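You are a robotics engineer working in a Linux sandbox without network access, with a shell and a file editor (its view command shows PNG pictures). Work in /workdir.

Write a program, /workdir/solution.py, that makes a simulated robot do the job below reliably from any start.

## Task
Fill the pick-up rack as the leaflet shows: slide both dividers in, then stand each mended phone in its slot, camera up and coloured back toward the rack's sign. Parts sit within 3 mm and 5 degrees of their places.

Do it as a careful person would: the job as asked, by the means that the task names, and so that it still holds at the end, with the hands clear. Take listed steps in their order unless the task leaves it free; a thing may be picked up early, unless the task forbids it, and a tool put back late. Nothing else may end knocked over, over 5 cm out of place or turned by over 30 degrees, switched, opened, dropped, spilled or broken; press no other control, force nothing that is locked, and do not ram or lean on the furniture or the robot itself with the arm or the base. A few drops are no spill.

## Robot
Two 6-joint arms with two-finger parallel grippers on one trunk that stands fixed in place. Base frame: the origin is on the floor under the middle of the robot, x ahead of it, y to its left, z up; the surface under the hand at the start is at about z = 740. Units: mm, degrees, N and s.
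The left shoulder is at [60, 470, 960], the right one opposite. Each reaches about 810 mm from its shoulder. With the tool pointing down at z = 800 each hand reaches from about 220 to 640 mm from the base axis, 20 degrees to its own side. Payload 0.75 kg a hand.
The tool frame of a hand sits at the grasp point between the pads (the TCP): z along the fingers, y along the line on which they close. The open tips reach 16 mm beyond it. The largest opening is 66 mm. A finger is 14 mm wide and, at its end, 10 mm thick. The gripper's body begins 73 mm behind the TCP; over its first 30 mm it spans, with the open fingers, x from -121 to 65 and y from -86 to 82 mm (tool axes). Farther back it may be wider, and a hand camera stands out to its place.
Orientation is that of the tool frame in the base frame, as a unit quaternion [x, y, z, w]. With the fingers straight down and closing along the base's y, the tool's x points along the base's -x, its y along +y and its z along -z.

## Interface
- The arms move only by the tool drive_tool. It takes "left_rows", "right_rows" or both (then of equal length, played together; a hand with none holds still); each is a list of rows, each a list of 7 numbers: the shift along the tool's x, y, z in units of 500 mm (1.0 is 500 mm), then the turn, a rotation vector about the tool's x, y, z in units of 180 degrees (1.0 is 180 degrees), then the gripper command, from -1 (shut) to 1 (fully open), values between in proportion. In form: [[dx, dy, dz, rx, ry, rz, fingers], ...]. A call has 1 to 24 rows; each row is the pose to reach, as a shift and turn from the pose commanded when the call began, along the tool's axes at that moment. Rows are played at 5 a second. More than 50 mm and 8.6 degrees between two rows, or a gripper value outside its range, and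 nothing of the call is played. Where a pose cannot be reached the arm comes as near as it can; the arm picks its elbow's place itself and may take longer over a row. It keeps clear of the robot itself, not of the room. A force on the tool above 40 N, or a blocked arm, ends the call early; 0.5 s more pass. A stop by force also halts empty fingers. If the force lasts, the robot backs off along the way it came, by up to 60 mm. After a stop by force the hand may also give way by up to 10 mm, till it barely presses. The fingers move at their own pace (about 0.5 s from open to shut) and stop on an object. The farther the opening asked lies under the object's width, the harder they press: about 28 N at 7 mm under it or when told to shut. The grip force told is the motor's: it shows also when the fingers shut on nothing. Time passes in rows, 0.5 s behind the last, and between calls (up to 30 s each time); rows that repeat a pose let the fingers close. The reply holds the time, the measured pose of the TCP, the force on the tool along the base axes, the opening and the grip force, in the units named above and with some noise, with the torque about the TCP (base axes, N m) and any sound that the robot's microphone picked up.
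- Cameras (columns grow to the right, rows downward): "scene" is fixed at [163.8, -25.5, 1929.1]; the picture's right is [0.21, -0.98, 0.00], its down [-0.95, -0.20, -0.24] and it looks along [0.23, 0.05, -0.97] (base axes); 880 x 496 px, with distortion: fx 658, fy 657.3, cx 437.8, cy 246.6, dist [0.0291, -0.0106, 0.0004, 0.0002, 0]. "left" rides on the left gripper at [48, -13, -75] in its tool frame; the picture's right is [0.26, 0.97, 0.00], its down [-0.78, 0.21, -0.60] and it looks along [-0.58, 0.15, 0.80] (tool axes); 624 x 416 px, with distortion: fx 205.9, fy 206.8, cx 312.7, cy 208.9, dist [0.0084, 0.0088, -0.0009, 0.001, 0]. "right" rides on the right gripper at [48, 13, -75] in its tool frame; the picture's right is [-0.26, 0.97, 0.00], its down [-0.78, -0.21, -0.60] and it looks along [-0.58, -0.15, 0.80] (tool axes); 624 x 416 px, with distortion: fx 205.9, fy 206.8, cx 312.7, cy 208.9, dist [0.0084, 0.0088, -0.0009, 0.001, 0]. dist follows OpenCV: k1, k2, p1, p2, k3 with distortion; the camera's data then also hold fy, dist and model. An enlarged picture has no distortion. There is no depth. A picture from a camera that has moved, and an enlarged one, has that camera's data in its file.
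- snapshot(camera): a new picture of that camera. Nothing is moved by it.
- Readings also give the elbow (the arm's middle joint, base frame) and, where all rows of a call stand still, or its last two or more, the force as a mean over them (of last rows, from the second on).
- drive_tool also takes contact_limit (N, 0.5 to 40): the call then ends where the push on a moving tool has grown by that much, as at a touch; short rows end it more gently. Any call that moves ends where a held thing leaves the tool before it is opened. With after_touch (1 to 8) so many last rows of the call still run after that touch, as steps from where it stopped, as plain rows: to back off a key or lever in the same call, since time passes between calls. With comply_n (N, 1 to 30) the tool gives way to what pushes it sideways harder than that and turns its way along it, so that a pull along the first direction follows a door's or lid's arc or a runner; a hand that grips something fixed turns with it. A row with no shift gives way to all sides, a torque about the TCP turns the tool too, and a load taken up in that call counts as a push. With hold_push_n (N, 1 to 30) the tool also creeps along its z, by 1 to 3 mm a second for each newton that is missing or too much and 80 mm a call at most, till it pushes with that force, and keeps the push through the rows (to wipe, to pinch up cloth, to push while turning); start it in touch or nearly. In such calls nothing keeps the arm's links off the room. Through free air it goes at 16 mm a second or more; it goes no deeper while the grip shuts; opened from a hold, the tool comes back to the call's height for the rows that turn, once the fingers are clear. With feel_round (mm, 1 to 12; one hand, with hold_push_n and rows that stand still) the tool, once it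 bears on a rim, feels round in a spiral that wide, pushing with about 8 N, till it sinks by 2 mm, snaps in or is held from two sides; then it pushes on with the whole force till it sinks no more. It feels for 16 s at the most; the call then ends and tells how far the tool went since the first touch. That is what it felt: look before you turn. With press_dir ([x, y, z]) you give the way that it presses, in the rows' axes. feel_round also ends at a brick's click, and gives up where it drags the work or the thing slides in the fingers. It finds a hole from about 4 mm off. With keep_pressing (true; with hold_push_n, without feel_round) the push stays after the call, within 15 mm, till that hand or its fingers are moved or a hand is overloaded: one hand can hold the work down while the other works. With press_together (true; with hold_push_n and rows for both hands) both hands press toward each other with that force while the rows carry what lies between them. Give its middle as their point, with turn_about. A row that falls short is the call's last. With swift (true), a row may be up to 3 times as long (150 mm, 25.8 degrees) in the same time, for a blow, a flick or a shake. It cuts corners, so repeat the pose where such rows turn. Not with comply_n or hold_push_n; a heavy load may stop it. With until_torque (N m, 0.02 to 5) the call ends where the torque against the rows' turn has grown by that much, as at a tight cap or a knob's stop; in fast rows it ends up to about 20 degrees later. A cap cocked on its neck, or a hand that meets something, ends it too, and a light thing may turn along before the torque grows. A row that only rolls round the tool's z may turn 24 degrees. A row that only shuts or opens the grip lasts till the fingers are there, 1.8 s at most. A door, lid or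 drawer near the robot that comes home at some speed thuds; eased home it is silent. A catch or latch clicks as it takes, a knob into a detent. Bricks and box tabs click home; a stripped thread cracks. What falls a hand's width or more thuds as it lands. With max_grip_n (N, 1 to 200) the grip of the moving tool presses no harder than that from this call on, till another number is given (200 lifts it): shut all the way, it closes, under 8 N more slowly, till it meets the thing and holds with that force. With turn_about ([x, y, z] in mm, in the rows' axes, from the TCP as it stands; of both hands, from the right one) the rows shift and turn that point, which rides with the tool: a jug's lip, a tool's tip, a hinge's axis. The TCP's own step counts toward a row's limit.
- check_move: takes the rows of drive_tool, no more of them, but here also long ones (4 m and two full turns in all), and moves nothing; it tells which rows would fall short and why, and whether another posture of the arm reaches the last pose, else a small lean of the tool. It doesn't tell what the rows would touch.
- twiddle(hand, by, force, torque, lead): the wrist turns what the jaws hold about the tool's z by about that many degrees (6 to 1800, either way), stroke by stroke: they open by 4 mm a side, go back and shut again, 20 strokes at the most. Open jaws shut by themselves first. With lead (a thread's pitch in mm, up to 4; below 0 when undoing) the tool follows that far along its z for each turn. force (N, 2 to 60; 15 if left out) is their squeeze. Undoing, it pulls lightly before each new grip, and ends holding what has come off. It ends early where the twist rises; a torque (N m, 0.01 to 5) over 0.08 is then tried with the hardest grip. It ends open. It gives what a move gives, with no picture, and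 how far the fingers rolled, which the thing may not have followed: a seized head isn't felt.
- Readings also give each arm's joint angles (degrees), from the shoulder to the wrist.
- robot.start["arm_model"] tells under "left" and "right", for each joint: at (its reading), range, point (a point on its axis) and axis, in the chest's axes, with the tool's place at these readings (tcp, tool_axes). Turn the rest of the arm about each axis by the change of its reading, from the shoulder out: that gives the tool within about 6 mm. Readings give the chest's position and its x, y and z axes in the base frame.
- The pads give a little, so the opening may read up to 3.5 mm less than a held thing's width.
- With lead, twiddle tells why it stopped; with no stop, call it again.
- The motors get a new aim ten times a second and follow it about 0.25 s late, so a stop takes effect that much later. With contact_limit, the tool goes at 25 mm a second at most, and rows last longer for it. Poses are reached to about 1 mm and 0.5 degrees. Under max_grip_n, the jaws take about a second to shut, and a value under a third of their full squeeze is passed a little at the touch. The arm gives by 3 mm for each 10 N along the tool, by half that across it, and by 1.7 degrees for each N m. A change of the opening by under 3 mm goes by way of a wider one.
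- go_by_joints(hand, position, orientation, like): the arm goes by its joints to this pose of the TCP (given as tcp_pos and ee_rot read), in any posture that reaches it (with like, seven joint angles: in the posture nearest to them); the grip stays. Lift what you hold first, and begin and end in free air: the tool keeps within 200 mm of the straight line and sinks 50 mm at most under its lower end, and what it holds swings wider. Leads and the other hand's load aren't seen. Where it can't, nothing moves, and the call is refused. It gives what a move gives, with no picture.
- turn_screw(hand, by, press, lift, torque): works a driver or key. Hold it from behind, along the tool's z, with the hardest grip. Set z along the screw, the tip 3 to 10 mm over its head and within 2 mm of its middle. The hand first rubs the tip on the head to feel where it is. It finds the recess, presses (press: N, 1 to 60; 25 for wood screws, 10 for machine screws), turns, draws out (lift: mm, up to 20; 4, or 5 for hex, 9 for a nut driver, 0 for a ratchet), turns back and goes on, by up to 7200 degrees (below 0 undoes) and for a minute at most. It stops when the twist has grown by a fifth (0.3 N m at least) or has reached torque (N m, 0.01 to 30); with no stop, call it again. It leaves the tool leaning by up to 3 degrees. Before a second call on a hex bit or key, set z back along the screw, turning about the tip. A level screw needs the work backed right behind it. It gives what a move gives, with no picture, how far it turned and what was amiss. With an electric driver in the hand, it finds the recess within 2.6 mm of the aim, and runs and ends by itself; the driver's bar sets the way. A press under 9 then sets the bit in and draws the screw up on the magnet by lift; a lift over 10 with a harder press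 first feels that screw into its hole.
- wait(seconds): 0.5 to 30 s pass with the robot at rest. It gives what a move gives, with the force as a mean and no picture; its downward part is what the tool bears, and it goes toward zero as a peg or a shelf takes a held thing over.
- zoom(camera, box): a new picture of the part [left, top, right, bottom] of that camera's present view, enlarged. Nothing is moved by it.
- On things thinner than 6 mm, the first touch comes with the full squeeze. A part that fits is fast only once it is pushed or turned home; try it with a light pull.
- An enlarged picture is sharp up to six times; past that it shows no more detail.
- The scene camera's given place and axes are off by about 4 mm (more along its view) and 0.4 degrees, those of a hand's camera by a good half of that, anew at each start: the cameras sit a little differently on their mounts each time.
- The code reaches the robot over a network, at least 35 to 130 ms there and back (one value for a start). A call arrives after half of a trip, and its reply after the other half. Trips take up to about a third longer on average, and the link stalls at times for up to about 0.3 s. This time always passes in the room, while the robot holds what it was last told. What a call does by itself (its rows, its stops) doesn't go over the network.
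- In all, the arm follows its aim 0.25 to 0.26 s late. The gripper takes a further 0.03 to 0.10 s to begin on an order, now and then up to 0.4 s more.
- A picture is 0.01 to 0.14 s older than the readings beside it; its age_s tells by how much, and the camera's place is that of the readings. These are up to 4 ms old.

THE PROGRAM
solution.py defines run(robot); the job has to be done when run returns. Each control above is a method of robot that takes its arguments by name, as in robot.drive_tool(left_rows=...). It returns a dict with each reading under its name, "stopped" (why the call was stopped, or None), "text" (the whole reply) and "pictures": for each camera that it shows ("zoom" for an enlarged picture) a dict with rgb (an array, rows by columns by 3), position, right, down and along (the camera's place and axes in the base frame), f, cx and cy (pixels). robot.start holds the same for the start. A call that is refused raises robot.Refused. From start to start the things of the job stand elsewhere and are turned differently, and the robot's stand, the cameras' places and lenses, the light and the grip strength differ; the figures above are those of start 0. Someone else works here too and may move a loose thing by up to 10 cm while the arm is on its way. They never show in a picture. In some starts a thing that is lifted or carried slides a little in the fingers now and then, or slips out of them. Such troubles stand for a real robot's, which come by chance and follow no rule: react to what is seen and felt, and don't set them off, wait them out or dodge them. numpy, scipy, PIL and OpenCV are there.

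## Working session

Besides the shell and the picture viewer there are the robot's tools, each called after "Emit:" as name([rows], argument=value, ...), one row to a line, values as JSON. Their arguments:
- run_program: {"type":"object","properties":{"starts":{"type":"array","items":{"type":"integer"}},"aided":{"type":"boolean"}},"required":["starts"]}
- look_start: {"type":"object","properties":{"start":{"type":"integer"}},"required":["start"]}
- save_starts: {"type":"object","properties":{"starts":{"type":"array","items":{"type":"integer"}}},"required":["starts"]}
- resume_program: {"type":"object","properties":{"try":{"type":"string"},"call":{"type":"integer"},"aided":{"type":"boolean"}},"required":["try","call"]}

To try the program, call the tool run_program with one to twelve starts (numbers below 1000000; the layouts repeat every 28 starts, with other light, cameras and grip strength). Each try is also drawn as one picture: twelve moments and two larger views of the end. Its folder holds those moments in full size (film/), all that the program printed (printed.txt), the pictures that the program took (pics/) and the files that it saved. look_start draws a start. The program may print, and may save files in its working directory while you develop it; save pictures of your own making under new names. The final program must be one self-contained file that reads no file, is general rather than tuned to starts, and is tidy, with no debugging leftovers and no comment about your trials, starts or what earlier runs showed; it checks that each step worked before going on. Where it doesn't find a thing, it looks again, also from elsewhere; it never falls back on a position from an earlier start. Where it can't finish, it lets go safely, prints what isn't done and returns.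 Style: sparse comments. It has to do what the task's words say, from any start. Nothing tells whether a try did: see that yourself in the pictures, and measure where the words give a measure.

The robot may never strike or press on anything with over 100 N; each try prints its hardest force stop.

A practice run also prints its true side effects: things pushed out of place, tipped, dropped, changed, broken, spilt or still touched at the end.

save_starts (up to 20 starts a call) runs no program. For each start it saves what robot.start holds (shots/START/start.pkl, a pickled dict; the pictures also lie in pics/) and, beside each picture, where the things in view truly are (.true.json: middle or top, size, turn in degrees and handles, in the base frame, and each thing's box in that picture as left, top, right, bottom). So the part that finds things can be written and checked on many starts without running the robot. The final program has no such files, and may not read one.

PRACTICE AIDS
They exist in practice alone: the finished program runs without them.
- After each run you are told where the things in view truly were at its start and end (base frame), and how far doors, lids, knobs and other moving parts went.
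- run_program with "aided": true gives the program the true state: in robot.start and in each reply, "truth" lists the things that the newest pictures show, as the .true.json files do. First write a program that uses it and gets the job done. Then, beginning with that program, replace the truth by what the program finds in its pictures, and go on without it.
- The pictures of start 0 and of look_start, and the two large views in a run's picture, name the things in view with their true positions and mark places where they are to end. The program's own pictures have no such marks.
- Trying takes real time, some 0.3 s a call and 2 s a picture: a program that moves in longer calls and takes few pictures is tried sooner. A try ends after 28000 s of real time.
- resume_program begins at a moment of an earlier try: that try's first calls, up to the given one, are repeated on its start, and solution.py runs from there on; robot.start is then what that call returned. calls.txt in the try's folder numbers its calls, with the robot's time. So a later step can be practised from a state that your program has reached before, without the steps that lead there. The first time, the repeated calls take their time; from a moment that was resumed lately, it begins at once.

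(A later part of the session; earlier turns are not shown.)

```bash
cd /workdir/dev; cat p4_vision.py p5_scene.py
```

```text
# ---------------------------------------------------------------- fitting solids to pictures

DRAWS = np.random.default_rng(0).normal(size=(2500, 6))


def tone(rgb):
    """Two colour differences and the brightness, all logarithmic."""
    r, g, b = np.moveaxis(np.log(np.asarray(rgb, np.float32) + 12), -1, 0)
    return np.stack([(r - g) * 0.707, (r + g - 2 * b) * 0.408, (r + g + b) / 3], -1)


def unlike(tones, reference, shade=0.45):
    """How far tones lie from a reference tone. On strong colours hue counts most and shade least."""
    strength = np.hypot(*reference[:2])
    light = (tones[..., 2] - reference[2]) / (0.35 + 0.9 * strength)
    light = np.maximum(light, -shade * light)
    if strength < 0.13:
        return np.sqrt((((tones - reference)[..., :2] / 0.1) ** 2).sum(-1) + light ** 2)
    a, b = reference[:2] / strength
    along = np.maximum(tones[..., 0] * a + tones[..., 1] * b, 0)
    hue = (tones[..., 1] * a - tones[..., 0] * b) / (0.045 + 0.16 * along)
    return np.sqrt(hue ** 2 + (np.log((along + 0.06) / (strength + 0.06)) / 0.5) ** 2 + light ** 2)


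class View:
    """A picture without distortion. Poses called M are in the camera's frame."""

    def __init__(self, picture, gain=np.float32(1)):
        self.f, self.c = picture["f"], np.array([picture["cx"], picture["cy"]])
        U, _, V = np.linalg.svd(np.c_[picture["right"], picture["down"], picture["along"]])
        self.told = self.T = pose(U @ V, picture["position"])
        self.image = np.minimum(picture["rgb"].astype(np.float32) * gain, 255 * gain.min())
        self.size = np.array(self.image.shape[1::-1])
        self.blockers, self.camera, self.q = [], None, None

    def project(self, points):
        return self.pixels(apply(inv(self.T), points))

    def pixels(self, P):
        return self.c + self.f * P[..., :2] / np.maximum(P[..., 2:], 1e-3)

    def rays(self, u):
        return np.concatenate([(u - self.c) / self.f, np.ones(u.shape[:-1] + (1,))], -1)

    def inside(self, u, margin):
        return ((u >= margin) & (u <= self.size - 1 - margin)).all(-1)

    def sample(self, u, image=None):
        u = u.astype(np.float32)
        return cv2.remap(self.image if image is None else image, u[..., 0], u[..., 1], cv2.INTER_LINEAR,
                         borderMode=cv2.BORDER_REPLICATE)

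    def hidden(self, P):
        out = np.zeros(P.shape[:-1], bool)
        for solid, M in self.blockers:
            out |= hit(solid, M, P)[0] < 1
        return out

    def edge_points(self, solid, M, spacing):
        """Visible points on edges: on the solid, in the picture, their normals there, and which are outline."""
        E = solid.edges
        facing = ((E[:, 2:4] * (inv(M)[:3, 3] - E[:, :1])).sum(-1) > 0) & ~mirrors(solid, M, E[:, 2:4])
        rim = facing.sum(1) == 1
        shown = rim | (facing.all(1) & ((E[:, 2] * E[:, 3]).sum(1) < 0.8))
        inner = np.where(rim[:, None], -np.where(facing[:, :1], E[:, 3], E[:, 2]), unit(E[:, 4] - E[:, 0]))[shown]
        E, rim = E[shown], rim[shown]
        length = np.linalg.norm(self.pixels(apply(M, E[:, 0])) - self.pixels(apply(M, E[:, 1])), axis=1)
        ends = np.r_[0, np.cumsum(np.clip(length / spacing, 1e-3, 80))]
        at = np.arange(0.5, ends[-1])
        i = np.searchsorted(ends, at) - 1
        X = E[i, 0] + ((at - ends[i]) / np.diff(ends)[i])[:, None] * (E[i, 1] - E[i, 0])
        P = apply(M, X)
        u = self.pixels(P)
        keep = (P[:, 2] > 20) & self.inside(u, 4) & ~self.hidden(P)
        if len(solid.pieces) > 1:
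            keep &= hit(solid, M, P)[0] > 1 - 0.6 / np.linalg.norm(P, axis=1)
        along = unit(self.pixels(apply(M, X + 0.1 * unit(E[i, 1] - E[i, 0]))) - u)
        n = np.c_[-along[:, 1], along[:, 0]]
        inward = self.pixels(apply(M, X + 0.1 * inner[i])) - u
        n[(n * inward).sum(1) > 0] *= -1
        return X[keep], u[keep], n[keep], rim[i][keep]

    def profiles(self, u, n, offsets, blur):
        image = cv2.GaussianBlur(self.image, (0, 0), blur)
        line = u[:, None] + offsets[:, None] * n[:, None]
        side = np.c_[n[:, 1], -n[:, 0]][:, None]
        return sum(self.sample(line + k * side, image) for k in (-2, 0, 2)) / 3

    def slopes(self, M, X, n):
        """Pixels that edge points move along their normals, for each mm and degree of the solid."""
        P = apply(M, X)
        z = P[:, 2:]
        g = self.f * np.c_[n / z, -(n * P[:, :2]).sum(1, keepdims=True) / z ** 2] @ M[:3, :3]
        return np.c_[g, np.radians(np.cross(X, g))]

    def colour_of(self, solid, M):
        X = solid.points[np.random.default_rng(0).integers(len(solid.points), size=(400, 3))].mean(1)
        P = apply(M, X)
        u = self.pixels(P)
        u = u[self.inside(u, 0) & ~self.hidden(P) & ~mirrors(solid, M, solid.planes[hit(solid, M, P)[1], :3])]
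        return np.median(self.sample(u[None])[0], 0) if len(u) else np.zeros(3)


def mirrors(solid, M, normals):
    """A phone's screen seen at a slant shows only its surroundings."""
    return (normals[..., 2] < -0.99) & (solid is PHONE and unit(inv(M)[:3, 3])[2] > -0.6)


def hit(solid, M, rays):
    back = inv(M)
    depth, face = solid.cast(back[:3, 3], rays.reshape(-1, 3) @ back[:3, :3].T)
    return depth.reshape(rays.shape[:-1]), face.reshape(rays.shape[:-1])


class Edges:
    """Points on a solid's edges, with a score for each offset at which the edge might truly lie."""

    def __init__(self, view, X, u, n, rim, scores, step):
        self.view, self.X, self.u, self.n, self.rim, self.scores, self.step = view, X, u, n, rim, scores, step
        self.reach = scores.shape[1] // 2

    def search(self, M, root):
        """The best pose out of many drawn from the spread root."""
        J = self.view.slopes(M, self.X, self.n) @ root / self.step
        rows = np.arange(len(J))
        centre, spread = np.zeros(6), np.eye(6) * 1.2
        for _ in range(6):
            blur = np.clip(0.15 * np.sqrt(((J @ spread) ** 2).sum(1).mean()), 0.7, 3)
            scores = np.pad(gaussian_filter1d(self.scores.clip(0) ** 2, blur, axis=1) * blur, ((0, 0), (1, 1)))
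            trial = centre + DRAWS @ spread.T
            at = np.clip(np.rint(trial @ J.T).astype(int) + self.reach + 1, 0, scores.shape[1] - 1)
            best = trial[np.argsort(0.001 * (trial ** 2).sum(1) - scores[rows, at].mean(1))[:40]]
            centre, spread = best[:10].mean(0), np.linalg.cholesky(np.cov(best.T) * 1.5 + 1e-4 * np.eye(6))
        return M @ twist(root @ best[0])

    def settle(self, M, guess, root, wide):
        """Least squares on the pose and on how much blur swells the outline."""
        a, b, c = self.scores[:, :-2], self.scores[:, 1:-1], self.scores[:, 2:]
        weight = np.where((b > a) & (b >= c) & (b > 0.25), b, 0) ** 3
        place = np.arange(1 - self.reach, self.reach) + np.clip((a - c) / np.minimum(a - 2 * b + c, -1e-6), -1, 1) / 2
        prior, swell = block_diag(inv(root @ root.T), 2.0), 0.0
        for sigma in np.geomspace(wide, 0.8, 8) * self.step:
            now = ((self.view.pixels(apply(M, self.X)) - self.u) * self.n).sum(1) + swell * self.rim
            error = place * self.step - now[:, None]
            w = weight * np.exp(-0.5 * (error / sigma) ** 2)
            total = w.sum(1)
            self.found = total / (total + 0.05)
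            J = np.c_[self.view.slopes(M, self.X, self.n), self.rim]
            trust = self.found / (2 * self.step) ** 2
            H = J.T @ (J * trust[:, None])
            pull = J.T @ (trust * (w * error).sum(1) / (total + 1e-9)) - prior @ np.r_[untwist(inv(guess) @ M), swell]
            step = np.linalg.solve(H + prior, pull)
            M, swell = M @ twist(step[:6]), swell + step[6]
        self.information = H[:6, :6] - np.outer(H[6, :6], H[6, :6]) / (H + prior)[6, 6]
        return M


def outline_edges(view, solid, M, colour, step, reach):
    X, u, n, rim = view.edge_points(solid, M, 6)
    if rim.sum() < 12:
        return None
    beside = view.rays(u[:, None] + np.array([-2.5, 2.5])[:, None] * step * n[:, None])
    keep = rim | ((hit(solid, M, beside)[1] >= 0).all(1) & (len(solid.pieces) == 1))
    X, u, n, rim = X[keep], u[keep], n[keep], rim[keep]
    real = view.profiles(u, n, np.arange(-reach - 3, reach + 4) * step, 0.6 * step)
    far = unlike(tone(real), tone(colour))
    within, beyond = (far[:, :-6] + far[:, 1:-5]) / 2, (far[:, 5:-1] + far[:, 6:]) / 2
    brighter = real[:, 4:-2].sum(2) > real[:, 2:-4].sum(2)
    fitting = np.where(rim[:, None],
                       0.7 + 0.7 * (beyond - within) / (beyond + within + 0.3) - 0.15 * np.clip(within - 1.5, 0, 3),
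                       0.95 - 0.25 * np.clip(np.maximum(within, beyond) - 1.5, 0, 3) - 0.35 * brighter)
    change = np.linalg.norm(real[:, 4:-2] - real[:, 2:-4], axis=2)
    level = real[:, 3:-3].mean(2).min(1, keepdims=True) * 0.05 + 4
    peak = change / maximum_filter1d(change + 1e-3, 5, axis=1)
    scores = peak * change / (change + level) * gaussian_filter1d(fitting.clip(0.2, 1), 1.0, axis=1)
    return Edges(view, X, u, n, rim, scores, step)


def face_shades(solid):
    normal, offset = solid.planes[:, :3], -solid.planes[:, 3]
    outer = ((abs(normal[:, 0]) > 0.99) & (offset > 128)) | ((abs(normal[:, 1]) > 0.99) & (offset > 57))
    _, first, kind = np.unique(np.c_[np.round(normal * 2.4) + 0.0, outer], axis=0, return_index=True,
                               return_inverse=True)
    up = normal[first, 2]
    return kind.ravel(), np.where(up > 0.85, 1, np.where(up > 0.2, 0.78, np.where(outer[first], 0.66, 0.52)))


RACK_KIND, RACK_SHADE = face_shades(RACK)


def rack_edges(view, M, step, reach, learn):
    """The rack's edges lie close together, so whole rendered profiles are matched."""
    X, u, n, _ = view.edge_points(RACK, M, 7)
    half, none = 4, len(RACK_SHADE)
    rays = view.rays(u[:, None] + np.arange(-3 * half - 1, 3 * half + 2)[:, None] / 3 * step * n[:, None])
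    depth, face = hit(RACK, M, rays)
    keep = ~view.hidden(rays[:, ::13] * np.minimum(depth[:, ::13, None], 2000)).any(1)
    if keep.sum() < 20:
        return None
    X, u, n, face = X[keep], u[keep], n[keep], face[keep]
    kind = np.where(face < 0, none, RACK_KIND[face])
    real = view.profiles(u, n, np.arange(-half - reach, half + reach + 1) * step, 0.55 * step)
    middle, coarse = real[:, reach:reach + 2 * half + 1], kind[:, 1::3]
    colours = np.r_[RACK_SHADE, 0][:, None] ** [1, 1, 1.6] * np.percentile(middle[coarse < none], 80, axis=0)
    for k in range(none * learn):
        pure = (kind[:, :-2:3] == k) & (coarse == k) & (kind[:, 2::3] == k)
        if pure.sum() > 15:
            colours[k] = np.median(middle[pure], 0)
    behind = np.where(coarse[:, :1] == none, real[:, 0], real[:, -1])
    model = np.where((kind == none)[..., None], behind[:, None], colours[kind])
    model = np.diff(gaussian_filter1d(model, 2.4, axis=1, mode="nearest")[:, 1::3], axis=1)
    model *= np.hanning(2 * half + 4)[2:-2, None] ** 0.5
    windows = np.lib.stride_tricks.sliding_window_view(np.diff(real, axis=1), 2 * half, axis=1)
    size = np.sqrt((model ** 2).sum((1, 2)))[:, None]
    scores = np.einsum("nsck,nkc->ns", windows, model) / (size + 3)
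    scores /= np.sqrt((windows ** 2).sum((2, 3)) + (0.6 * size) ** 2 + 16)
    keep = size[:, 0] > 7
    if keep.sum() < 20:
        return None
    return Edges(view, X[keep], u[keep], n[keep], np.zeros(keep.sum()), scores[keep], step)


Fit = namedtuple("Fit", "M quality information")


def spread(*parts):
    """Root of the sum of spreads, each given as (frame within the solid's frame, six deviations or a root)."""
    total = np.zeros((6, 6))
    for T, deviations in parts:
        R = T[:3, :3]
        A = np.block([[R, np.radians(np.cross(T[:3, 3], R.T).T)], [np.zeros((3, 3)), R]])
        A = A @ (np.diag(deviations) if np.ndim(deviations) == 1 else deviations)
        total += A @ A.T
    return np.linalg.cholesky(total)


def fit_outline(view, solid, guess, root, colour):
    X, _, n, _ = view.edge_points(solid, guess, 12)
    span = 2.8 * np.sqrt(((view.slopes(guess, X, n) @ root) ** 2).sum(1).max(initial=0))
    first = np.clip(span / 25, 1.5, 3)
    M = guess
    for step, reach in (first, int(np.clip(span / first, 6, 35))), (1.5, 7), (1, 5), (1, 3):
        edges = outline_edges(view, solid, M, colour, step, reach)
        if edges is None:
            return Fit(guess, 0.0, np.zeros((6, 6)))
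        if M is guess:
            M = edges.settle(edges.search(M, root), guess, root, 1.5)
        else:
            M = edges.settle(M, guess, root, reach / 2)
        colour = view.colour_of(solid, M) if solid is PHONE else colour
    return Fit(M, edges.found.mean(), edges.information)


def turn_onto_rack(view, M, widest):
    """Turns the camera so that the rack's edges meet those in the picture best."""
    _, u, n, _ = view.edge_points(RACK, M, 9)
    if len(u) < 20:
        return M
    face = hit(RACK, M, view.rays(u[:, None] + np.array([-4, 4])[:, None] * n[:, None]))[1]
    contrast = np.diff(np.where(face < 0, 0.3, RACK_SHADE[RACK_KIND[face]]))[:, 0]
    grey = np.log(cv2.GaussianBlur(view.image[..., 0], (0, 0), 2.5) + 20)
    slope = np.dstack([cv2.Sobel(grey, cv2.CV_32F, 1, 0), cv2.Sobel(grey, cv2.CV_32F, 0, 1)]) / 8
    slope /= np.linalg.norm(slope, axis=2, keepdims=True) + 0.015
    rays = view.rays(u)
    axis = unit(rays.mean(0))
    across = unit(np.cross([0, 1, 0], axis))
    axes = np.array([across, np.cross(axis, across)])
    steps = np.arange(-widest, widest, max(np.degrees(3 / view.f), widest / 30))
    grid = np.stack(np.meshgrid(steps, steps), -1).reshape(-1, 2)
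    best = -np.inf, np.eye(3)
    for roll in np.arange(-int(widest / 1.5), int(widest / 1.5) + 1) * 1.5:
        P = rays @ rot(axis * roll).T
        moves = np.array([view.pixels(P @ rot(a).T) - view.pixels(P @ rot(-a).T) for a in axes]) / 2
        U = view.pixels(P).astype(np.float32) + np.tensordot(grid, moves, 1).astype(np.float32)
        score = (np.einsum("gnk,nk->gn", view.sample(U, slope), n.astype(np.float32)) * view.inside(U, 0)) @ contrast
        if score.max() > best[0]:
            best = score.max(), rot(grid[score.argmax()] @ axes) @ rot(axis * roll)
    return pose(best[1]) @ M


def fit_rack(view, guess, root, widest=0):
    M = turn_onto_rack(view, guess, widest) if widest else guess
    for step, reach, learn in (2.5, 6, False), (1.6, 5, False), (1, 5, True), (1, 3, True):
        edges = rack_edges(view, M, step, reach, learn)
        if edges is None:
            return Fit(guess, 0.0, np.zeros((6, 6)))
        M = edges.settle(M, guess, root, reach * 0.6)
    return Fit(M, edges.found.mean(), edges.information)


# ---------------------------------------------------------------- searching the table

AREA = box(200, 830, -640, 640, TABLE, TABLE)
CELL, LEVEL = 2.5, TABLE + 15


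class TopView:
    """A picture laid flat on the table; rows run along x and columns along y."""

    def __init__(self, view):
        self.view, self.corner = view, AREA[0, :2]
        cells = np.indices(((AREA[-1] - AREA[0])[:2] / CELL).astype(int)).transpose(1, 2, 0)
        self.points = np.dstack([self.corner + cells * CELL, np.full(cells.shape[:2], LEVEL)])
        P = apply(inv(view.T), self.points)
        u = view.pixels(P)
        self.seen = view.inside(u, 0) & (P[..., 2] > 0) & ~view.hidden(P)
        self.image = view.sample(u, cv2.GaussianBlur(view.image, (0, 0), 0.6))
        self.tones = tone(self.image)

    def white_balance(self):
        """The gains that give the table its usual colour."""
        green = self.seen & (self.tones[..., 0] < -0.08) & (abs(self.tones[..., 1]) < 0.35)
        return (COLOURS["table"] / np.median(self.image[green], 0)).astype(np.float32)

    def likeness(self, name):
        far = unlike(self.tones, tone(COLOURS[name]), 1.2 if name == "white" else 0.45)
        return np.where(self.seen, 1 / (1 + (far / 0.9) ** 2), 0)

    def cells(self, points):
        eye = self.view.T[:3, 3]
        flat = eye + (points - eye) * ((LEVEL - eye[2]) / (points[..., 2:] - eye[2]))
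        return (flat[..., :2] - self.corner) / CELL

    def shape(self, points, size=None, origin=(0, 0)):
        hull = cv2.convexHull(np.rint((self.cells(points) - origin)[:, ::-1] * 16).astype(np.int32))
        mask = np.zeros(size or self.seen.shape, np.uint8)
        return cv2.fillConvexPoly(mask, hull, 255, cv2.LINE_AA, 4).astype(np.float32) / 255

    def match(self, likeness, solid, stances, count, near=None):
        """Poses at which the solid's outline is filled with a colour that its surroundings lack."""
        middle = np.array([480.0, -150.0]) if near is None else near
        centre, low = (middle - self.corner) / CELL, np.zeros(2, int)
        reach = int(abs(self.cells(apply(shift(*middle) @ np.array(stances), solid.points)) - centre).max()) + 5
        if near is not None:
            low = np.maximum(centre - reach - 10, 0).astype(int)
            likeness = likeness[low[0]:low[0] + 2 * reach + 20, low[1]:low[1] + 2 * reach + 20]
        size = [next_fast_len(n + reach, True) for n in likeness.shape]
        spectrum = rfft2(np.float32(likeness), size)
        scores = []
        for stance in stances:
            inner = self.shape(apply(shift(*middle) @ stance, solid.points), (2 * reach + 1,) * 2, centre - reach)
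            ring = cv2.dilate(inner, cv2.getStructuringElement(cv2.MORPH_ELLIPSE, (7, 7))) - inner
            kernel = rfft2((inner / inner.sum() - ring / ring.sum())[::-1, ::-1], size)
            scores.append(irfft2(spectrum * kernel, size)[reach:, reach:][:likeness.shape[0], :likeness.shape[1]])
        best, which = np.max(scores, 0), np.argmax(scores, 0)
        if near is not None:
            best[np.hypot(*(np.indices(best.shape).T + low - centre).T) > 8] = -1
        found = []
        for _ in range(count):
            at = np.unravel_index(best.argmax(), best.shape)
            found.append((best[at], shift(*(self.corner + (low + at) * CELL)) @ stances[which[at]]))
            outline = self.shape(apply(found[-1][1], solid.points), best.shape, low)
            best[cv2.dilate(outline, np.ones((13, 13))) > 0] = -1
        return found


def stances(height, step, span=360, R=np.eye(3)):
    return [pose(rz(yaw) @ R, (0, 0, height)) for yaw in np.arange(0, span, step)]


def face_of(view, M, side=1):
    """One face of a phone at two pixels to the mm, with its y down the rows."""
    y, x = np.mgrid[-60:60.1:0.5, -27:27.1:0.5]
    P = apply(M, np.dstack([x, y, np.full(x.shape, 3.9 * side)]))
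    u = view.pixels(P)
    return view.sample(u), view.inside(u, 0) & ~view.hidden(P)


def camera_end(view, M):
    """Above zero where the lenses and the flash lie at the +y end."""
    face, seen = face_of(view, M)
    grey = cv2.GaussianBlur(np.log(face.mean(2) + 25), (0, 0), 1.0)
    marks = np.clip(abs(grey - cv2.GaussianBlur(grey, (0, 0), 5)) - 0.02, 0, 0.25) * seen
    return np.log((marks[-90:-8, 8:66].mean() + 0.001) / (marks[8:90, -66:-8].mean() + 0.001))


def plainness(view, M, side=1):
    """Near 1 on the smooth middle of a phone, near 0 on print."""
    grey = np.log(face_of(view, M, side)[0][80:160, 14:-14].mean(2) + 25)
    return 1 / (1 + (np.mean(abs(cv2.GaussianBlur(grey, (0, 0), 2) - cv2.GaussianBlur(grey, (0, 0), 8))) / 0.02) ** 2)
```

```bash
cd /workdir/dev; cat p6_control.py p7_plan.py
```

```text
# ---------------------------------------------------------------- moving and looking


class Trouble(Exception):
    """A step did not work."""


class Lost(Trouble):
    """A held thing has left the hand."""


class Arm:
    """Joint angles q are as read; poses are true ones, as far as the calibration knows."""

    def __init__(self, side, start):
        self.side, self.errors = side, np.zeros(9)
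        self.take(start)
        self.mount = self.lens = inv(forward(side, self.q)) @ View(start["pictures"][side]).told
        self.aim, self.opening = self.q.copy(), OPEN
        self.load = self.grasp = self.seized = None
        self.adrift, self.drags = False, [6.0]
        self.lag = np.array([[0, 0.9, 0, 0, 0.2, 0], [0.15, 1.15, 0.5, 0.25, 0.3, 0.3], [0, 1.4, 0, 0, 0, 0]]).T
        self.doubt = np.array([np.diag([1.0, 0.03, 0.3])] * 6)

    def take(self, reply):
        self.told_angles = list(reply[self.side + "_joint angles"])
        self.q = np.delete(self.told_angles, 2) * MIRROR[self.side]
        self.width, self.upward_force = reply[self.side + "_gripper_width"], reply[self.side + "_wrist_force"][2]

    def holds(self, grasp):
        return abs(self.width - grasp.width + 0.8) < min(4.5, 0.45 * grasp.width)

    def tool(self, q=None, errors=None):
        errors = self.errors if errors is None else errors
        T = forward(self.side, (self.q if q is None else q) + errors[..., :6])
        T[..., :3, 3] += errors[..., 6:]
        return T

    def joints(self, T):
        return inverse(self.side, shift(*-self.errors[6:]) @ T) - self.errors[:6]

    def load_pose(self):
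        return self.tool() @ inv(self.grasp.G)

    def bones(self, q):
        elbow, wrist, T = links(self.side, q + self.errors[:6])
        chain = np.stack([(SHOULDER[self.side] + elbow) / 2, elbow, wrist, T[..., :3, 3] - 140 * T[..., :3, 2]], -2)
        return chain + self.errors[6:]

    def aims(self, path):
        """Commands that lead each joint by what its friction and sag will hold it back."""
        at, aim, way, out = self.q.copy(), self.aim.copy(), np.zeros(6), []
        for q in path:
            moves = abs(q - at) > 0.09
            way = np.where(moves, np.sign(q - at), way)
            aim = np.where(moves, q - (self.lag * lag_terms(q, way)).sum(1), aim)
            at = np.where(moves, q, at)
            out.append(aim)
        return np.array(out), way

    def learn_lag(self, before, way):
        for j, terms in enumerate(lag_terms(self.q, way)):
            self.doubt[j] += np.diag([0.01, 0.002, 0.001]) * (1 + min(abs(self.q - before).max(), 30) / 3)
            surprise = np.clip(self.q[j] - self.aim[j] - terms @ self.lag[j], -1.2, 1.2)
            if way[j] and (abs(self.q[j] - before[j]) > 0.15 or surprise * way[j] < 0):
                gain = self.doubt[j] @ terms / (terms @ self.doubt[j] @ terms + 0.03)
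                self.lag[j] += gain * surprise
                self.lag[j, 1] = np.clip(self.lag[j, 1], 0, 2.5)
                self.doubt[j] -= np.outer(gain, terms @ self.doubt[j])


def lag_terms(q, way):
    """For each joint an offset, friction against its way and sag; the last two grow with the shoulder's load."""
    load = np.array([0, np.sin(np.radians(q[1] + BEND)) - 0.6, 0, 0, 0, 0])
    return np.c_[np.ones(6), -way * (1 + 0.35 * load), load]


def row_lengths(side, path):
    """How many rows at full speed each leg of a path of joint angles takes."""
    T = forward(side, path)
    cosine = (np.einsum("nij,nij->n", T[1:, :3, :3], T[:-1, :3, :3]) - 1) / 2
    return np.max([np.linalg.norm(np.diff(T[:, :3, 3], axis=0), axis=1) / 47,
                   np.degrees(np.arccos(cosine.clip(-1, 1))) / 8.2, abs(np.diff(path, axis=0)).max(1) / 12], 0)


def subdivide(path, step):
    return np.vstack([path[:1]] + [np.linspace(a, b, int(abs(b - a).max() / step) + 2)[1:]
                                   for a, b in zip(path[:-1], path[1:])])


class Calibration:
    """Joint zeros, base shifts and the scene camera's mount, fitted to each arm's sightings of one thing."""

    PARTS = {"left": np.arange(9), "right": np.arange(9, 18), "scene": np.arange(18, 24)}
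    PRIOR = np.array(([1, 0.5, 0.5, 3, 2, 3, 3, 3, 3] * 2) + [4, 4, 6, 0.4, 0.4, 0.4]) ** -2.0

    def __init__(self, arms):
        self.arms, self.values, self.marks = arms, np.zeros(24), {}
        self.covariance = np.diag(1 / self.PRIOR)

    def camera(self, view, values=None):
        values = self.values[None, self.PARTS[view.camera]] if values is None else values
        if view.camera == "scene":
            return view.told @ np.array([twist(v) for v in values])
        return self.arms[view.camera].tool(view.q, values) @ self.arms[view.camera].lens

    def slopes(self, view, before, after):
        """The twist of before @ camera @ after, and how it changes with the camera's values."""
        part = self.PARTS[view.camera]
        trials = self.values[part] + np.vstack([0 * part, 0.01 * np.eye(len(part))])
        r = untwist(before @ self.camera(view, trials) @ after)
        return r[0], (r[1:] - r[0]).T / 0.01

    def doubt(self, view):
        """Root of the spread of a camera's pose, in its own frame."""
        J, part = self.slopes(view, inv(view.T), np.eye(4))[1], self.PARTS[view.camera]
        rest = [0.1, 0.01] if view.camera == "scene" else [0.8, 0.25]
        return np.linalg.cholesky(J @ self.covariance[np.ix_(part, part)] @ J.T + np.diag(np.repeat(rest, 3) ** 2))

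    def begin(self, arm, thing, view, fit):
        self.values[self.PARTS[arm.side]] = 0
        self.marks[arm.side] = SimpleNamespace(pose=view.T @ fit.M, level=thing.solid is RACK, sightings=[])
        self.add(arm, view, fit)

    def add(self, arm, view, fit):
        mark, far = self.marks[arm.side], view.camera == "scene"
        own = [0.2] * 3 + [0.05] * 3 if mark.level else [0.3] * 3 + ([4, 4, 0.3] if far else [0.7, 1.2, 0.2])
        ray = pose(rot(np.degrees(np.cross([0, 0, 1], unit(fit.M[:3, 3])))))
        seen = [0.5, 0.5, 6 if mark.level else 15, 0.03, 0.03, 0.03] if far else [0.8] * 3 + [0.2] * 3
        root = spread((inv(fit.M) @ ray, seen), (np.eye(4), own))
        mark.sightings.append((view, fit.M, inv(root @ root.T + 4 * inv(fit.information + 1e-3 * np.eye(6)))))
        self.solve()
        view.T = self.camera(view)[0]

    def solve(self):
        marks = list(self.marks.values())
        for tolerance in 1e4, 300, 40, 20, 20:
            H = np.diag(np.r_[self.PRIOR, np.zeros(6 * len(marks))])
            pull = np.r_[-self.PRIOR * self.values, np.zeros(6 * len(marks))]
            for k, mark in enumerate(marks):
                own = np.arange(24 + 6 * k, 30 + 6 * k)
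                if mark.level:
                    flat = pose(rz(heading(mark.pose)), [*mark.pose[:2, 3], TABLE])
                    H[own[2:5], own[2:5]] += 30
                    pull[own[2:5]] += 30 * untwist(inv(mark.pose) @ flat)[2:5]
                for view, M, weight in mark.sightings:
                    r, J = self.slopes(view, inv(mark.pose), M)
                    J, index = np.c_[J, -np.eye(6)], np.r_[self.PARTS[view.camera], own]
                    weight = weight / (1 + r @ weight @ r / tolerance)
                    H[np.ix_(index, index)] += J.T @ weight @ J
                    pull[index] -= J.T @ weight @ r
            step = np.linalg.solve(H, pull)
            self.values += step[:24]
            for mark, d in zip(marks, step[24:].reshape(-1, 6)):
                mark.pose = mark.pose @ twist(d)
        self.covariance = inv(H)[:24, :24]
        for side, arm in self.arms.items():
            arm.errors = self.values[self.PARTS[side]]


class Rig:
    """The robot's arms and cameras."""

    def __init__(self, robot):
        self.robot = robot
        self.arms = {side: Arm(side, robot.start) for side in SIDES}
        self.left, self.right = self.arms.values()
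        self.calibration = Calibration(self.arms)
        self.cameras = {name: View(picture) for name, picture in robot.start["pictures"].items()}
        self.gain = np.float32(1)

    def send(self, arm, aims):
        base = inv(forward(arm.side, arm.aim))
        fingers = float(np.clip(2 * arm.opening / OPEN - 1, -1, 1))
        rows = [[*(untwist(base @ T) / ([500] * 3 + [180] * 3)).tolist(), fingers] for T in forward(arm.side, aims)]
        try:
            reply = self.robot.drive_tool(**{arm.side + "_rows": rows})
        except self.robot.Refused as refusal:
            raise Trouble(f"a move was refused: {refusal}")
        for each in self.arms.values():
            each.take(reply)
        arm.aim = (arm.q if reply["stopped"] else aims[-1]).copy()
        arm.adrift |= bool(reply["stopped"])
        if arm.load and not arm.holds(arm.grasp):
            thing, arm.load = arm.load, None
            raise Lost(f"the {thing.name} has left the {arm.side} hand")
        return reply["stopped"]

    def anchor(self, arm):
        """Rows count from the commanded pose, which a stop changes. This sets it anew, in free air."""
        T = forward(arm.side, arm.aim)
        try:
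            arm.take(self.robot.go_by_joints(hand=arm.side, position=T[:3, 3].tolist(), like=arm.told_angles,
                                             orientation=Rotation.from_matrix(T[:3, :3]).as_quat().tolist()))
            arm.adrift = False
        except self.robot.Refused:
            pass

    def drive(self, arm, path, speed=1.0, free=True):
        """Follows joint angles, easing in and out. Returns why it was stopped, if so."""
        before = arm.q.copy()
        fine = subdivide(np.vstack([arm.q, path]), 0.4)
        aims, way = arm.aims(fine[1:])
        done = np.cumsum(row_lengths(arm.side, fine))
        asked = np.cumsum(row_lengths(arm.side, np.vstack([arm.aim, aims])))
        picks, i = [], -1
        while i < len(aims) - 1:
            at, led = (done[i], asked[i]) if picks else (0, 0)
            step = min(speed, 0.35 + 0.8 * at, 0.12 + 0.55 * (done[-1] - at))
            i = max(i + 1, min(np.searchsorted(done, at + step), np.searchsorted(asked, led + 1)) - 1)
            picks.append(i)
        for chunk in np.array_split(picks, (len(picks) - 1) // 21 + 1):
            stopped = self.send(arm, aims[chunk])
            if stopped:
                return stopped
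        if free and not arm.adrift:
            arm.learn_lag(before, way)
        return None

    def line(self, arm, T, speed=0.5, free=True):
        """A straight move; free says that nothing is touched on the way."""
        start = arm.tool()
        count = int(max(np.divide(apart(start, T), (5, 2)))) + 1
        path = arm.joints(np.array([between(start, T, (k + 1) / count) for k in range(count)]))
        if (path < LOWEST - [5, 5, 10, 5, 9, 5]).any() or (path > HIGHEST + [5, 4, 8, 5, 4, 5]).any() or \
                abs(np.diff(path, axis=0, prepend=arm.q[None])).max() > 40:
            raise Trouble(f"the {arm.side} arm cannot get there in a straight line")
        stopped = self.drive(arm, path, speed, free)
        if free and start[2, 3] - T[2, 3] > 8:
            arm.drags = arm.drags[-5:] + [arm.upward_force]
        return stopped

    def settle(self, arm, T, miss, run_up=None, speed=0.4, free=True, tries=6):
        """Goes to a pose till miss() is under 1. Friction is most alike if it comes from run_up each time."""
        for attempt in range(tries):
            if miss() < 1 + 0.12 * attempt:
                return True
            if run_up is not None and attempt in (2, 4):
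                self.line(arm, run_up, speed, free)
            self.line(arm, T, speed, free)
        return miss() < 2

    def grip(self, arm, opening):
        if opening != arm.opening:
            arm.opening = opening
            self.send(arm, np.array([arm.aim] * 2))

    def zoom(self, camera, points, margin=12):
        """An enlarged picture of these points."""
        full, arm = self.cameras[camera], self.arms.get(camera)
        if arm:
            full.T = arm.tool() @ arm.mount
        u = np.clip(full.project(points), 0, full.size)
        middle = (u.max(0) + u.min(0)) / 2
        half = np.maximum((u.max(0) - u.min(0)) / 2 + margin, full.size / 12)
        corners = np.r_[np.maximum(middle - half, 0), np.minimum(middle + half, full.size)]
        picture = self.robot.zoom(camera=camera, box=[int(c) for c in corners])["pictures"]["zoom"]
        view = View(picture, np.float32(1) if arm else self.gain)
        view.camera = camera
        if arm:
            view.q = arm.q
            view.blockers = [(fingers_solid(arm.width, 0.6), inv(arm.lens))]
        view.T = self.calibration.camera(view)[0]
        return view


# ---------------------------------------------------------------- grasps and paths

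Grasp = namedtuple("Grasp", "G width opening cost final", defaults=[False])
STANDOFF, BONE = 70.0, 42.0
TIPS = box(PAD_X - 5, PAD_X + 5, -34, 34, TIP, TIP)[::2]
PADS = shift(PAD_X, 0, TIP - 6)


def flat_grasp(angle, x, y, flip, cost=0.0):
    """Across a phone's thickness, with the fingertips at x, y; angle 0 comes from the camera end."""
    return Grasp(pose(rz(angle) @ rx(90) @ rz(flip), (x, y, 0)) @ shift(-PAD_X, 0, -TIP), 8.0, 32.0, cost)


def edge_grasp(angle, y, flip, cost=0.0):
    """Across a phone's width; angle 0 comes from the camera end, 90 from the back."""
    return Grasp(pose(rx(90 + angle) @ rz(90 + flip), (0, y, 0)) @ shift(-PAD_X, 0, 9 - TIP), 59.0, OPEN, cost)


RELAYS = [flat_grasp(angle * side, x * side, y, flip, cost) for angle, x, y, cost, sides in (
    (180, 0, -22, 0.5, [1]), (180, 0, -38, 1.5, [1]), (0, 0, 26, 2, [1]), (0, 0, 38, 3, [1]),
    (150, -3, -24, 1, [1, -1]), (125, -5, -32, 1.5, [1, -1]), (90, 0, -32, 2, [1, -1]), (90, 0, 0, 1.5, [1, -1]),
    (90, 0, 32, 3, [1, -1]), (55, -5, 32, 3, [1, -1])) for side in sides for flip in (0, 180)]
FINALS = [flat_grasp(angle, -0.25 * angle, y, flip, abs(angle) / 10 + cost) for angle in range(-50, 51, 10)
          for y, cost in ((38, 0), (47, 3), (51, 8)) for flip in (0, 180)]
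FINALS += [edge_grasp(angle, 46, flip, 9 + abs(angle) / 10) for angle in range(-40, 41, 10) for flip in (0, 180)]
TAKES = RELAYS + [grasp._replace(final=True) for grasp in FINALS]
TAKE_COSTS = np.array([8 + grasp.cost for grasp in TAKES])
DIVIDER_GRASPS = [Grasp(pose(rx(180 + angle) @ rz(90 + flip), (0, 21, 83 + abs(angle) / 10)) @ shift(-PAD_X, 0, -TIP),
                        3.0, 26.0, abs(angle) / 10 + max(angle, 0) / 10 + cost, True)
                  for angle in range(-40, 41, 10) for flip, cost in ((0, 6), (180, 0))]
TOP_OPTIONS = np.array(list(product((0, 10, -10, 20, -20, 30, -30, 40, -40, 48, -48), (0, 14, -14, 28, -28, 42, -42),
                                    (0, 4, -4, 8, -8), (0, 180))))
TOP_FRAMES = np.array([pose(ry(roll)) @ edge_grasp(90 + tilt, y, flip).G for tilt, y, roll, flip in TOP_OPTIONS])


def bite(G):
    """How far down a lying phone's sides the higher fingertip reaches."""
    depth = 4 + np.sign(G[..., 2:3, 2]) * apply(G, TIPS)[..., 2]
    return depth.reshape(*G.shape[:-2], 2, 2).max(-2).min(-1)


def top_grasps(T):
    """Grasps across the width of a lying phone that keep the fingertips off what it lies on."""
    G = pose(ry(0 if T[2, 2] > 0 else 180)) @ TOP_FRAMES
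    tilt, y, roll, _ = TOP_OPTIONS.T
    bottom = T[2, 3] + T[2, 1] * G[:, 1, 3] - 4 - 30 * abs(T[2, 0])
    floor = bottom - np.clip(bottom - TABLE - 4, -0.4, 5.5)
    tool = T @ G
    deeper = np.minimum((floor - apply(tool, TIPS)[..., 2].min(1)) / np.minimum(tool[:, 2, 2], -0.1), 3)
    G[:, :3, 3] += deeper[:, None] * G[:, :3, 2]
    cost = (tilt / 18) ** 2 + (y / 14) ** 2 + abs(roll) / 2 + 2 * np.clip(7.5 - bite(G), 0, 9)
    return [Grasp(G[k], 59.0, OPEN, cost[k]) for k in np.flatnonzero((bite(G) > 4.5) & (tool[:, 2, 2] < -0.4))]


def squared(G):
    """Shut fingers bring a thing to their middle and turn it flat against their pads."""
    axis = np.round(G[:3, 1]) @ G[:3, :3]
    turn = PADS @ pose(rot(np.degrees(np.cross(axis, [0, 1, 0])))) @ inv(PADS)
    held = turn @ inv(G)
    held[1, 3] = 0
    return inv(held)


def hand_gap(solid, T, opening, spare=8):
    """Room between a solid and a hand at these poses; the hand's body is given more to spare."""
    hand = hand_model(round(opening))
    return np.minimum(solid.distance(apply(T, hand.fingers)).min(-1),
                      solid.distance(apply(T, hand.body)).min(-1) - spare)


def overlap(solid, grasp):
    """How far back from a grasp the fingers are clear of the thing, whatever their opening."""
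    back = np.arange(0, STANDOFF, 2)
    T = grasp.G @ np.array([shift(z=-d) for d in back])
    gap = solid.distance(apply(T, hand_model(round(grasp.width / 2)).fingers)).min(-1)
    return back[gap < 4].max(initial=0) + 2


def meeting_costs(giver, wanted):
    """What it costs to pass a phone on to each wanted one of TAKES; infinite where the hands have no room."""
    gap = np.zeros(len(TAKES))
    for opening in {taker.opening for taker in TAKES}:
        group = np.flatnonzero(wanted & [taker.opening == opening for taker in TAKES])
        gap[group] = np.inf
        for back in 0, 30, 60:
            T = inv(giver.G) @ np.array([taker.G for taker in TAKES])[group]
            for mine, theirs, where in (giver.opening, opening, T), (opening, giver.opening, inv(T)):
                room = hand_gap(hand_model(round(mine)).solid, where @ shift(z=-back), theirs)
                gap[group] = np.minimum(gap[group], room)
            group = group[gap[group] > 6]
    return np.where(gap > 6, TAKE_COSTS + np.clip(16 - gap, 0, 10) / 2, np.inf)


@lru_cache(None)
def relay_table():
    return np.array([meeting_costs(giver, np.ones(len(TAKES), bool)) for giver in RELAYS])


def costs_to_go(final_costs):
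    """For each giving hand, the cost from each of TAKES in the other hand to a phone that is seated."""
    count = len(RELAYS)
    in_left, in_right = np.full(len(TAKES), np.inf), np.r_[np.full(count, np.inf), final_costs]
    for _ in range(2):
        in_left[:count] = (relay_table() + in_right).min(1)
        in_right[:count] = (relay_table() + in_left).min(1)
    return {"left": in_right, "right": in_left}


def bone_points(bones):
    share = np.linspace(0, 1, 8)[:, None]
    return (bones[..., :-1, None, :] * (1 - share) + bones[..., 1:, None, :] * share).reshape(*bones.shape[:-2], -1, 3)


def arm_pieces(arm, q=None, opening=None):
    q = arm.q if q is None else q
    ball = box(-1, 1, -1, 1, -1, 1) * 0.8 * BONE
    bones = arm.bones(q)
    hand = hand_model(round(arm.width if opening is None else opening))
    return [apply(arm.tool(q), piece) for piece in hand.solid.corners] + \
        [np.vstack([a + ball, b + ball]) for a, b in zip(bones[:-1], bones[1:])]


def arm_gap(world, arm, q, opening, grasp=None, load=None, spare=8):
    T = arm.tool(q)
    gap = np.minimum(hand_gap(world, T, opening, spare), world.distance(bone_points(arm.bones(q))).min(-1) - BONE)
    if load:
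        gap = np.minimum(gap, world.distance(apply(T @ inv(grasp.G), load.hull_points)).min(-1))
    return gap


def duration(a, b):
    return (abs(b - a) / [5, 5, 6, 9, 8, 9]).max(-1) + 0.02 * abs(b - a).sum(-1)


def find_path(world, arm, goal, safe_area, rng, margin=25):
    """Joint angles from where the arm is to the goal, clear of the world. A load keeps over the safe area."""
    def gaps(q):
        return arm_gap(world, arm, q, max(arm.width, arm.opening), arm.grasp, arm.load)

    ends = np.array([arm.q, goal])
    end_gaps, end_poses = gaps(ends), arm.tool(ends)
    nodes = list(ends)
    for T in end_poses:
        out = unit((T[:3, 3] - SHOULDER[arm.side]) * [1, 1, 0])
        for up, back, pitch in product((0, 45, 100, 170), (0, 60, 140), (0, 15, 35)):
            nodes.append(arm.joints(pose(rot(np.cross(out, [0, 0, pitch])) @ T[:3, :3],
                                         T[:3, 3] - back * out + [0, 0, up])))
    nodes = np.array(nodes)
    pairs = nodes[rng.integers(len(nodes), size=(2, 80))]
    nodes = np.vstack([nodes, pairs[0] + rng.random((80, 6)) * (pairs[1] - pairs[0])])

    def clear(q):
        T = arm.tool(q)
        away = np.linalg.norm(T[:, None, :3, 3] - end_poses[:, :3, 3], axis=2) + abs(q[:, None] - ends).max(2)
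        return gaps(q) > np.minimum(margin, (np.minimum(end_gaps - 1.5, 0.7 * end_gaps) + 0.1 * away).min(1))

    nodes = nodes[np.isfinite(strain(nodes)) | (np.arange(len(nodes)) < 2)]
    nodes = nodes[clear(nodes) | (np.arange(len(nodes)) < 2)]
    cost = duration(nodes[:, None], nodes) + 1
    if arm.load:
        at = (arm.tool((nodes[:, None] + nodes) / 2) @ inv(arm.grasp.G))[..., :3, 3]
        cost *= 1 + safe_area.distance(at).clip(0) / 40
    checked = set()
    while len(checked) < 600:
        length, previous = dijkstra(cost, indices=1, return_predecessors=True)
        if not np.isfinite(length[0]):
            break
        route = [0]
        while route[-1] != 1:
            route.append(previous[route[-1]])
        fresh = [leg for leg in map(frozenset, zip(route, route[1:])) if leg not in checked]
        if not fresh:
            return nodes[route[1:]]
        checked.add(fresh[0])
        i, j = fresh[0]
        q = subdivide(nodes[[i, j]], 1.5)
        if not (clear(q[::5]).all() and clear(q).all()):
            cost[i, j] = cost[j, i] = np.inf
    raise Trouble(f"no clear way for the {arm.side} arm")
```

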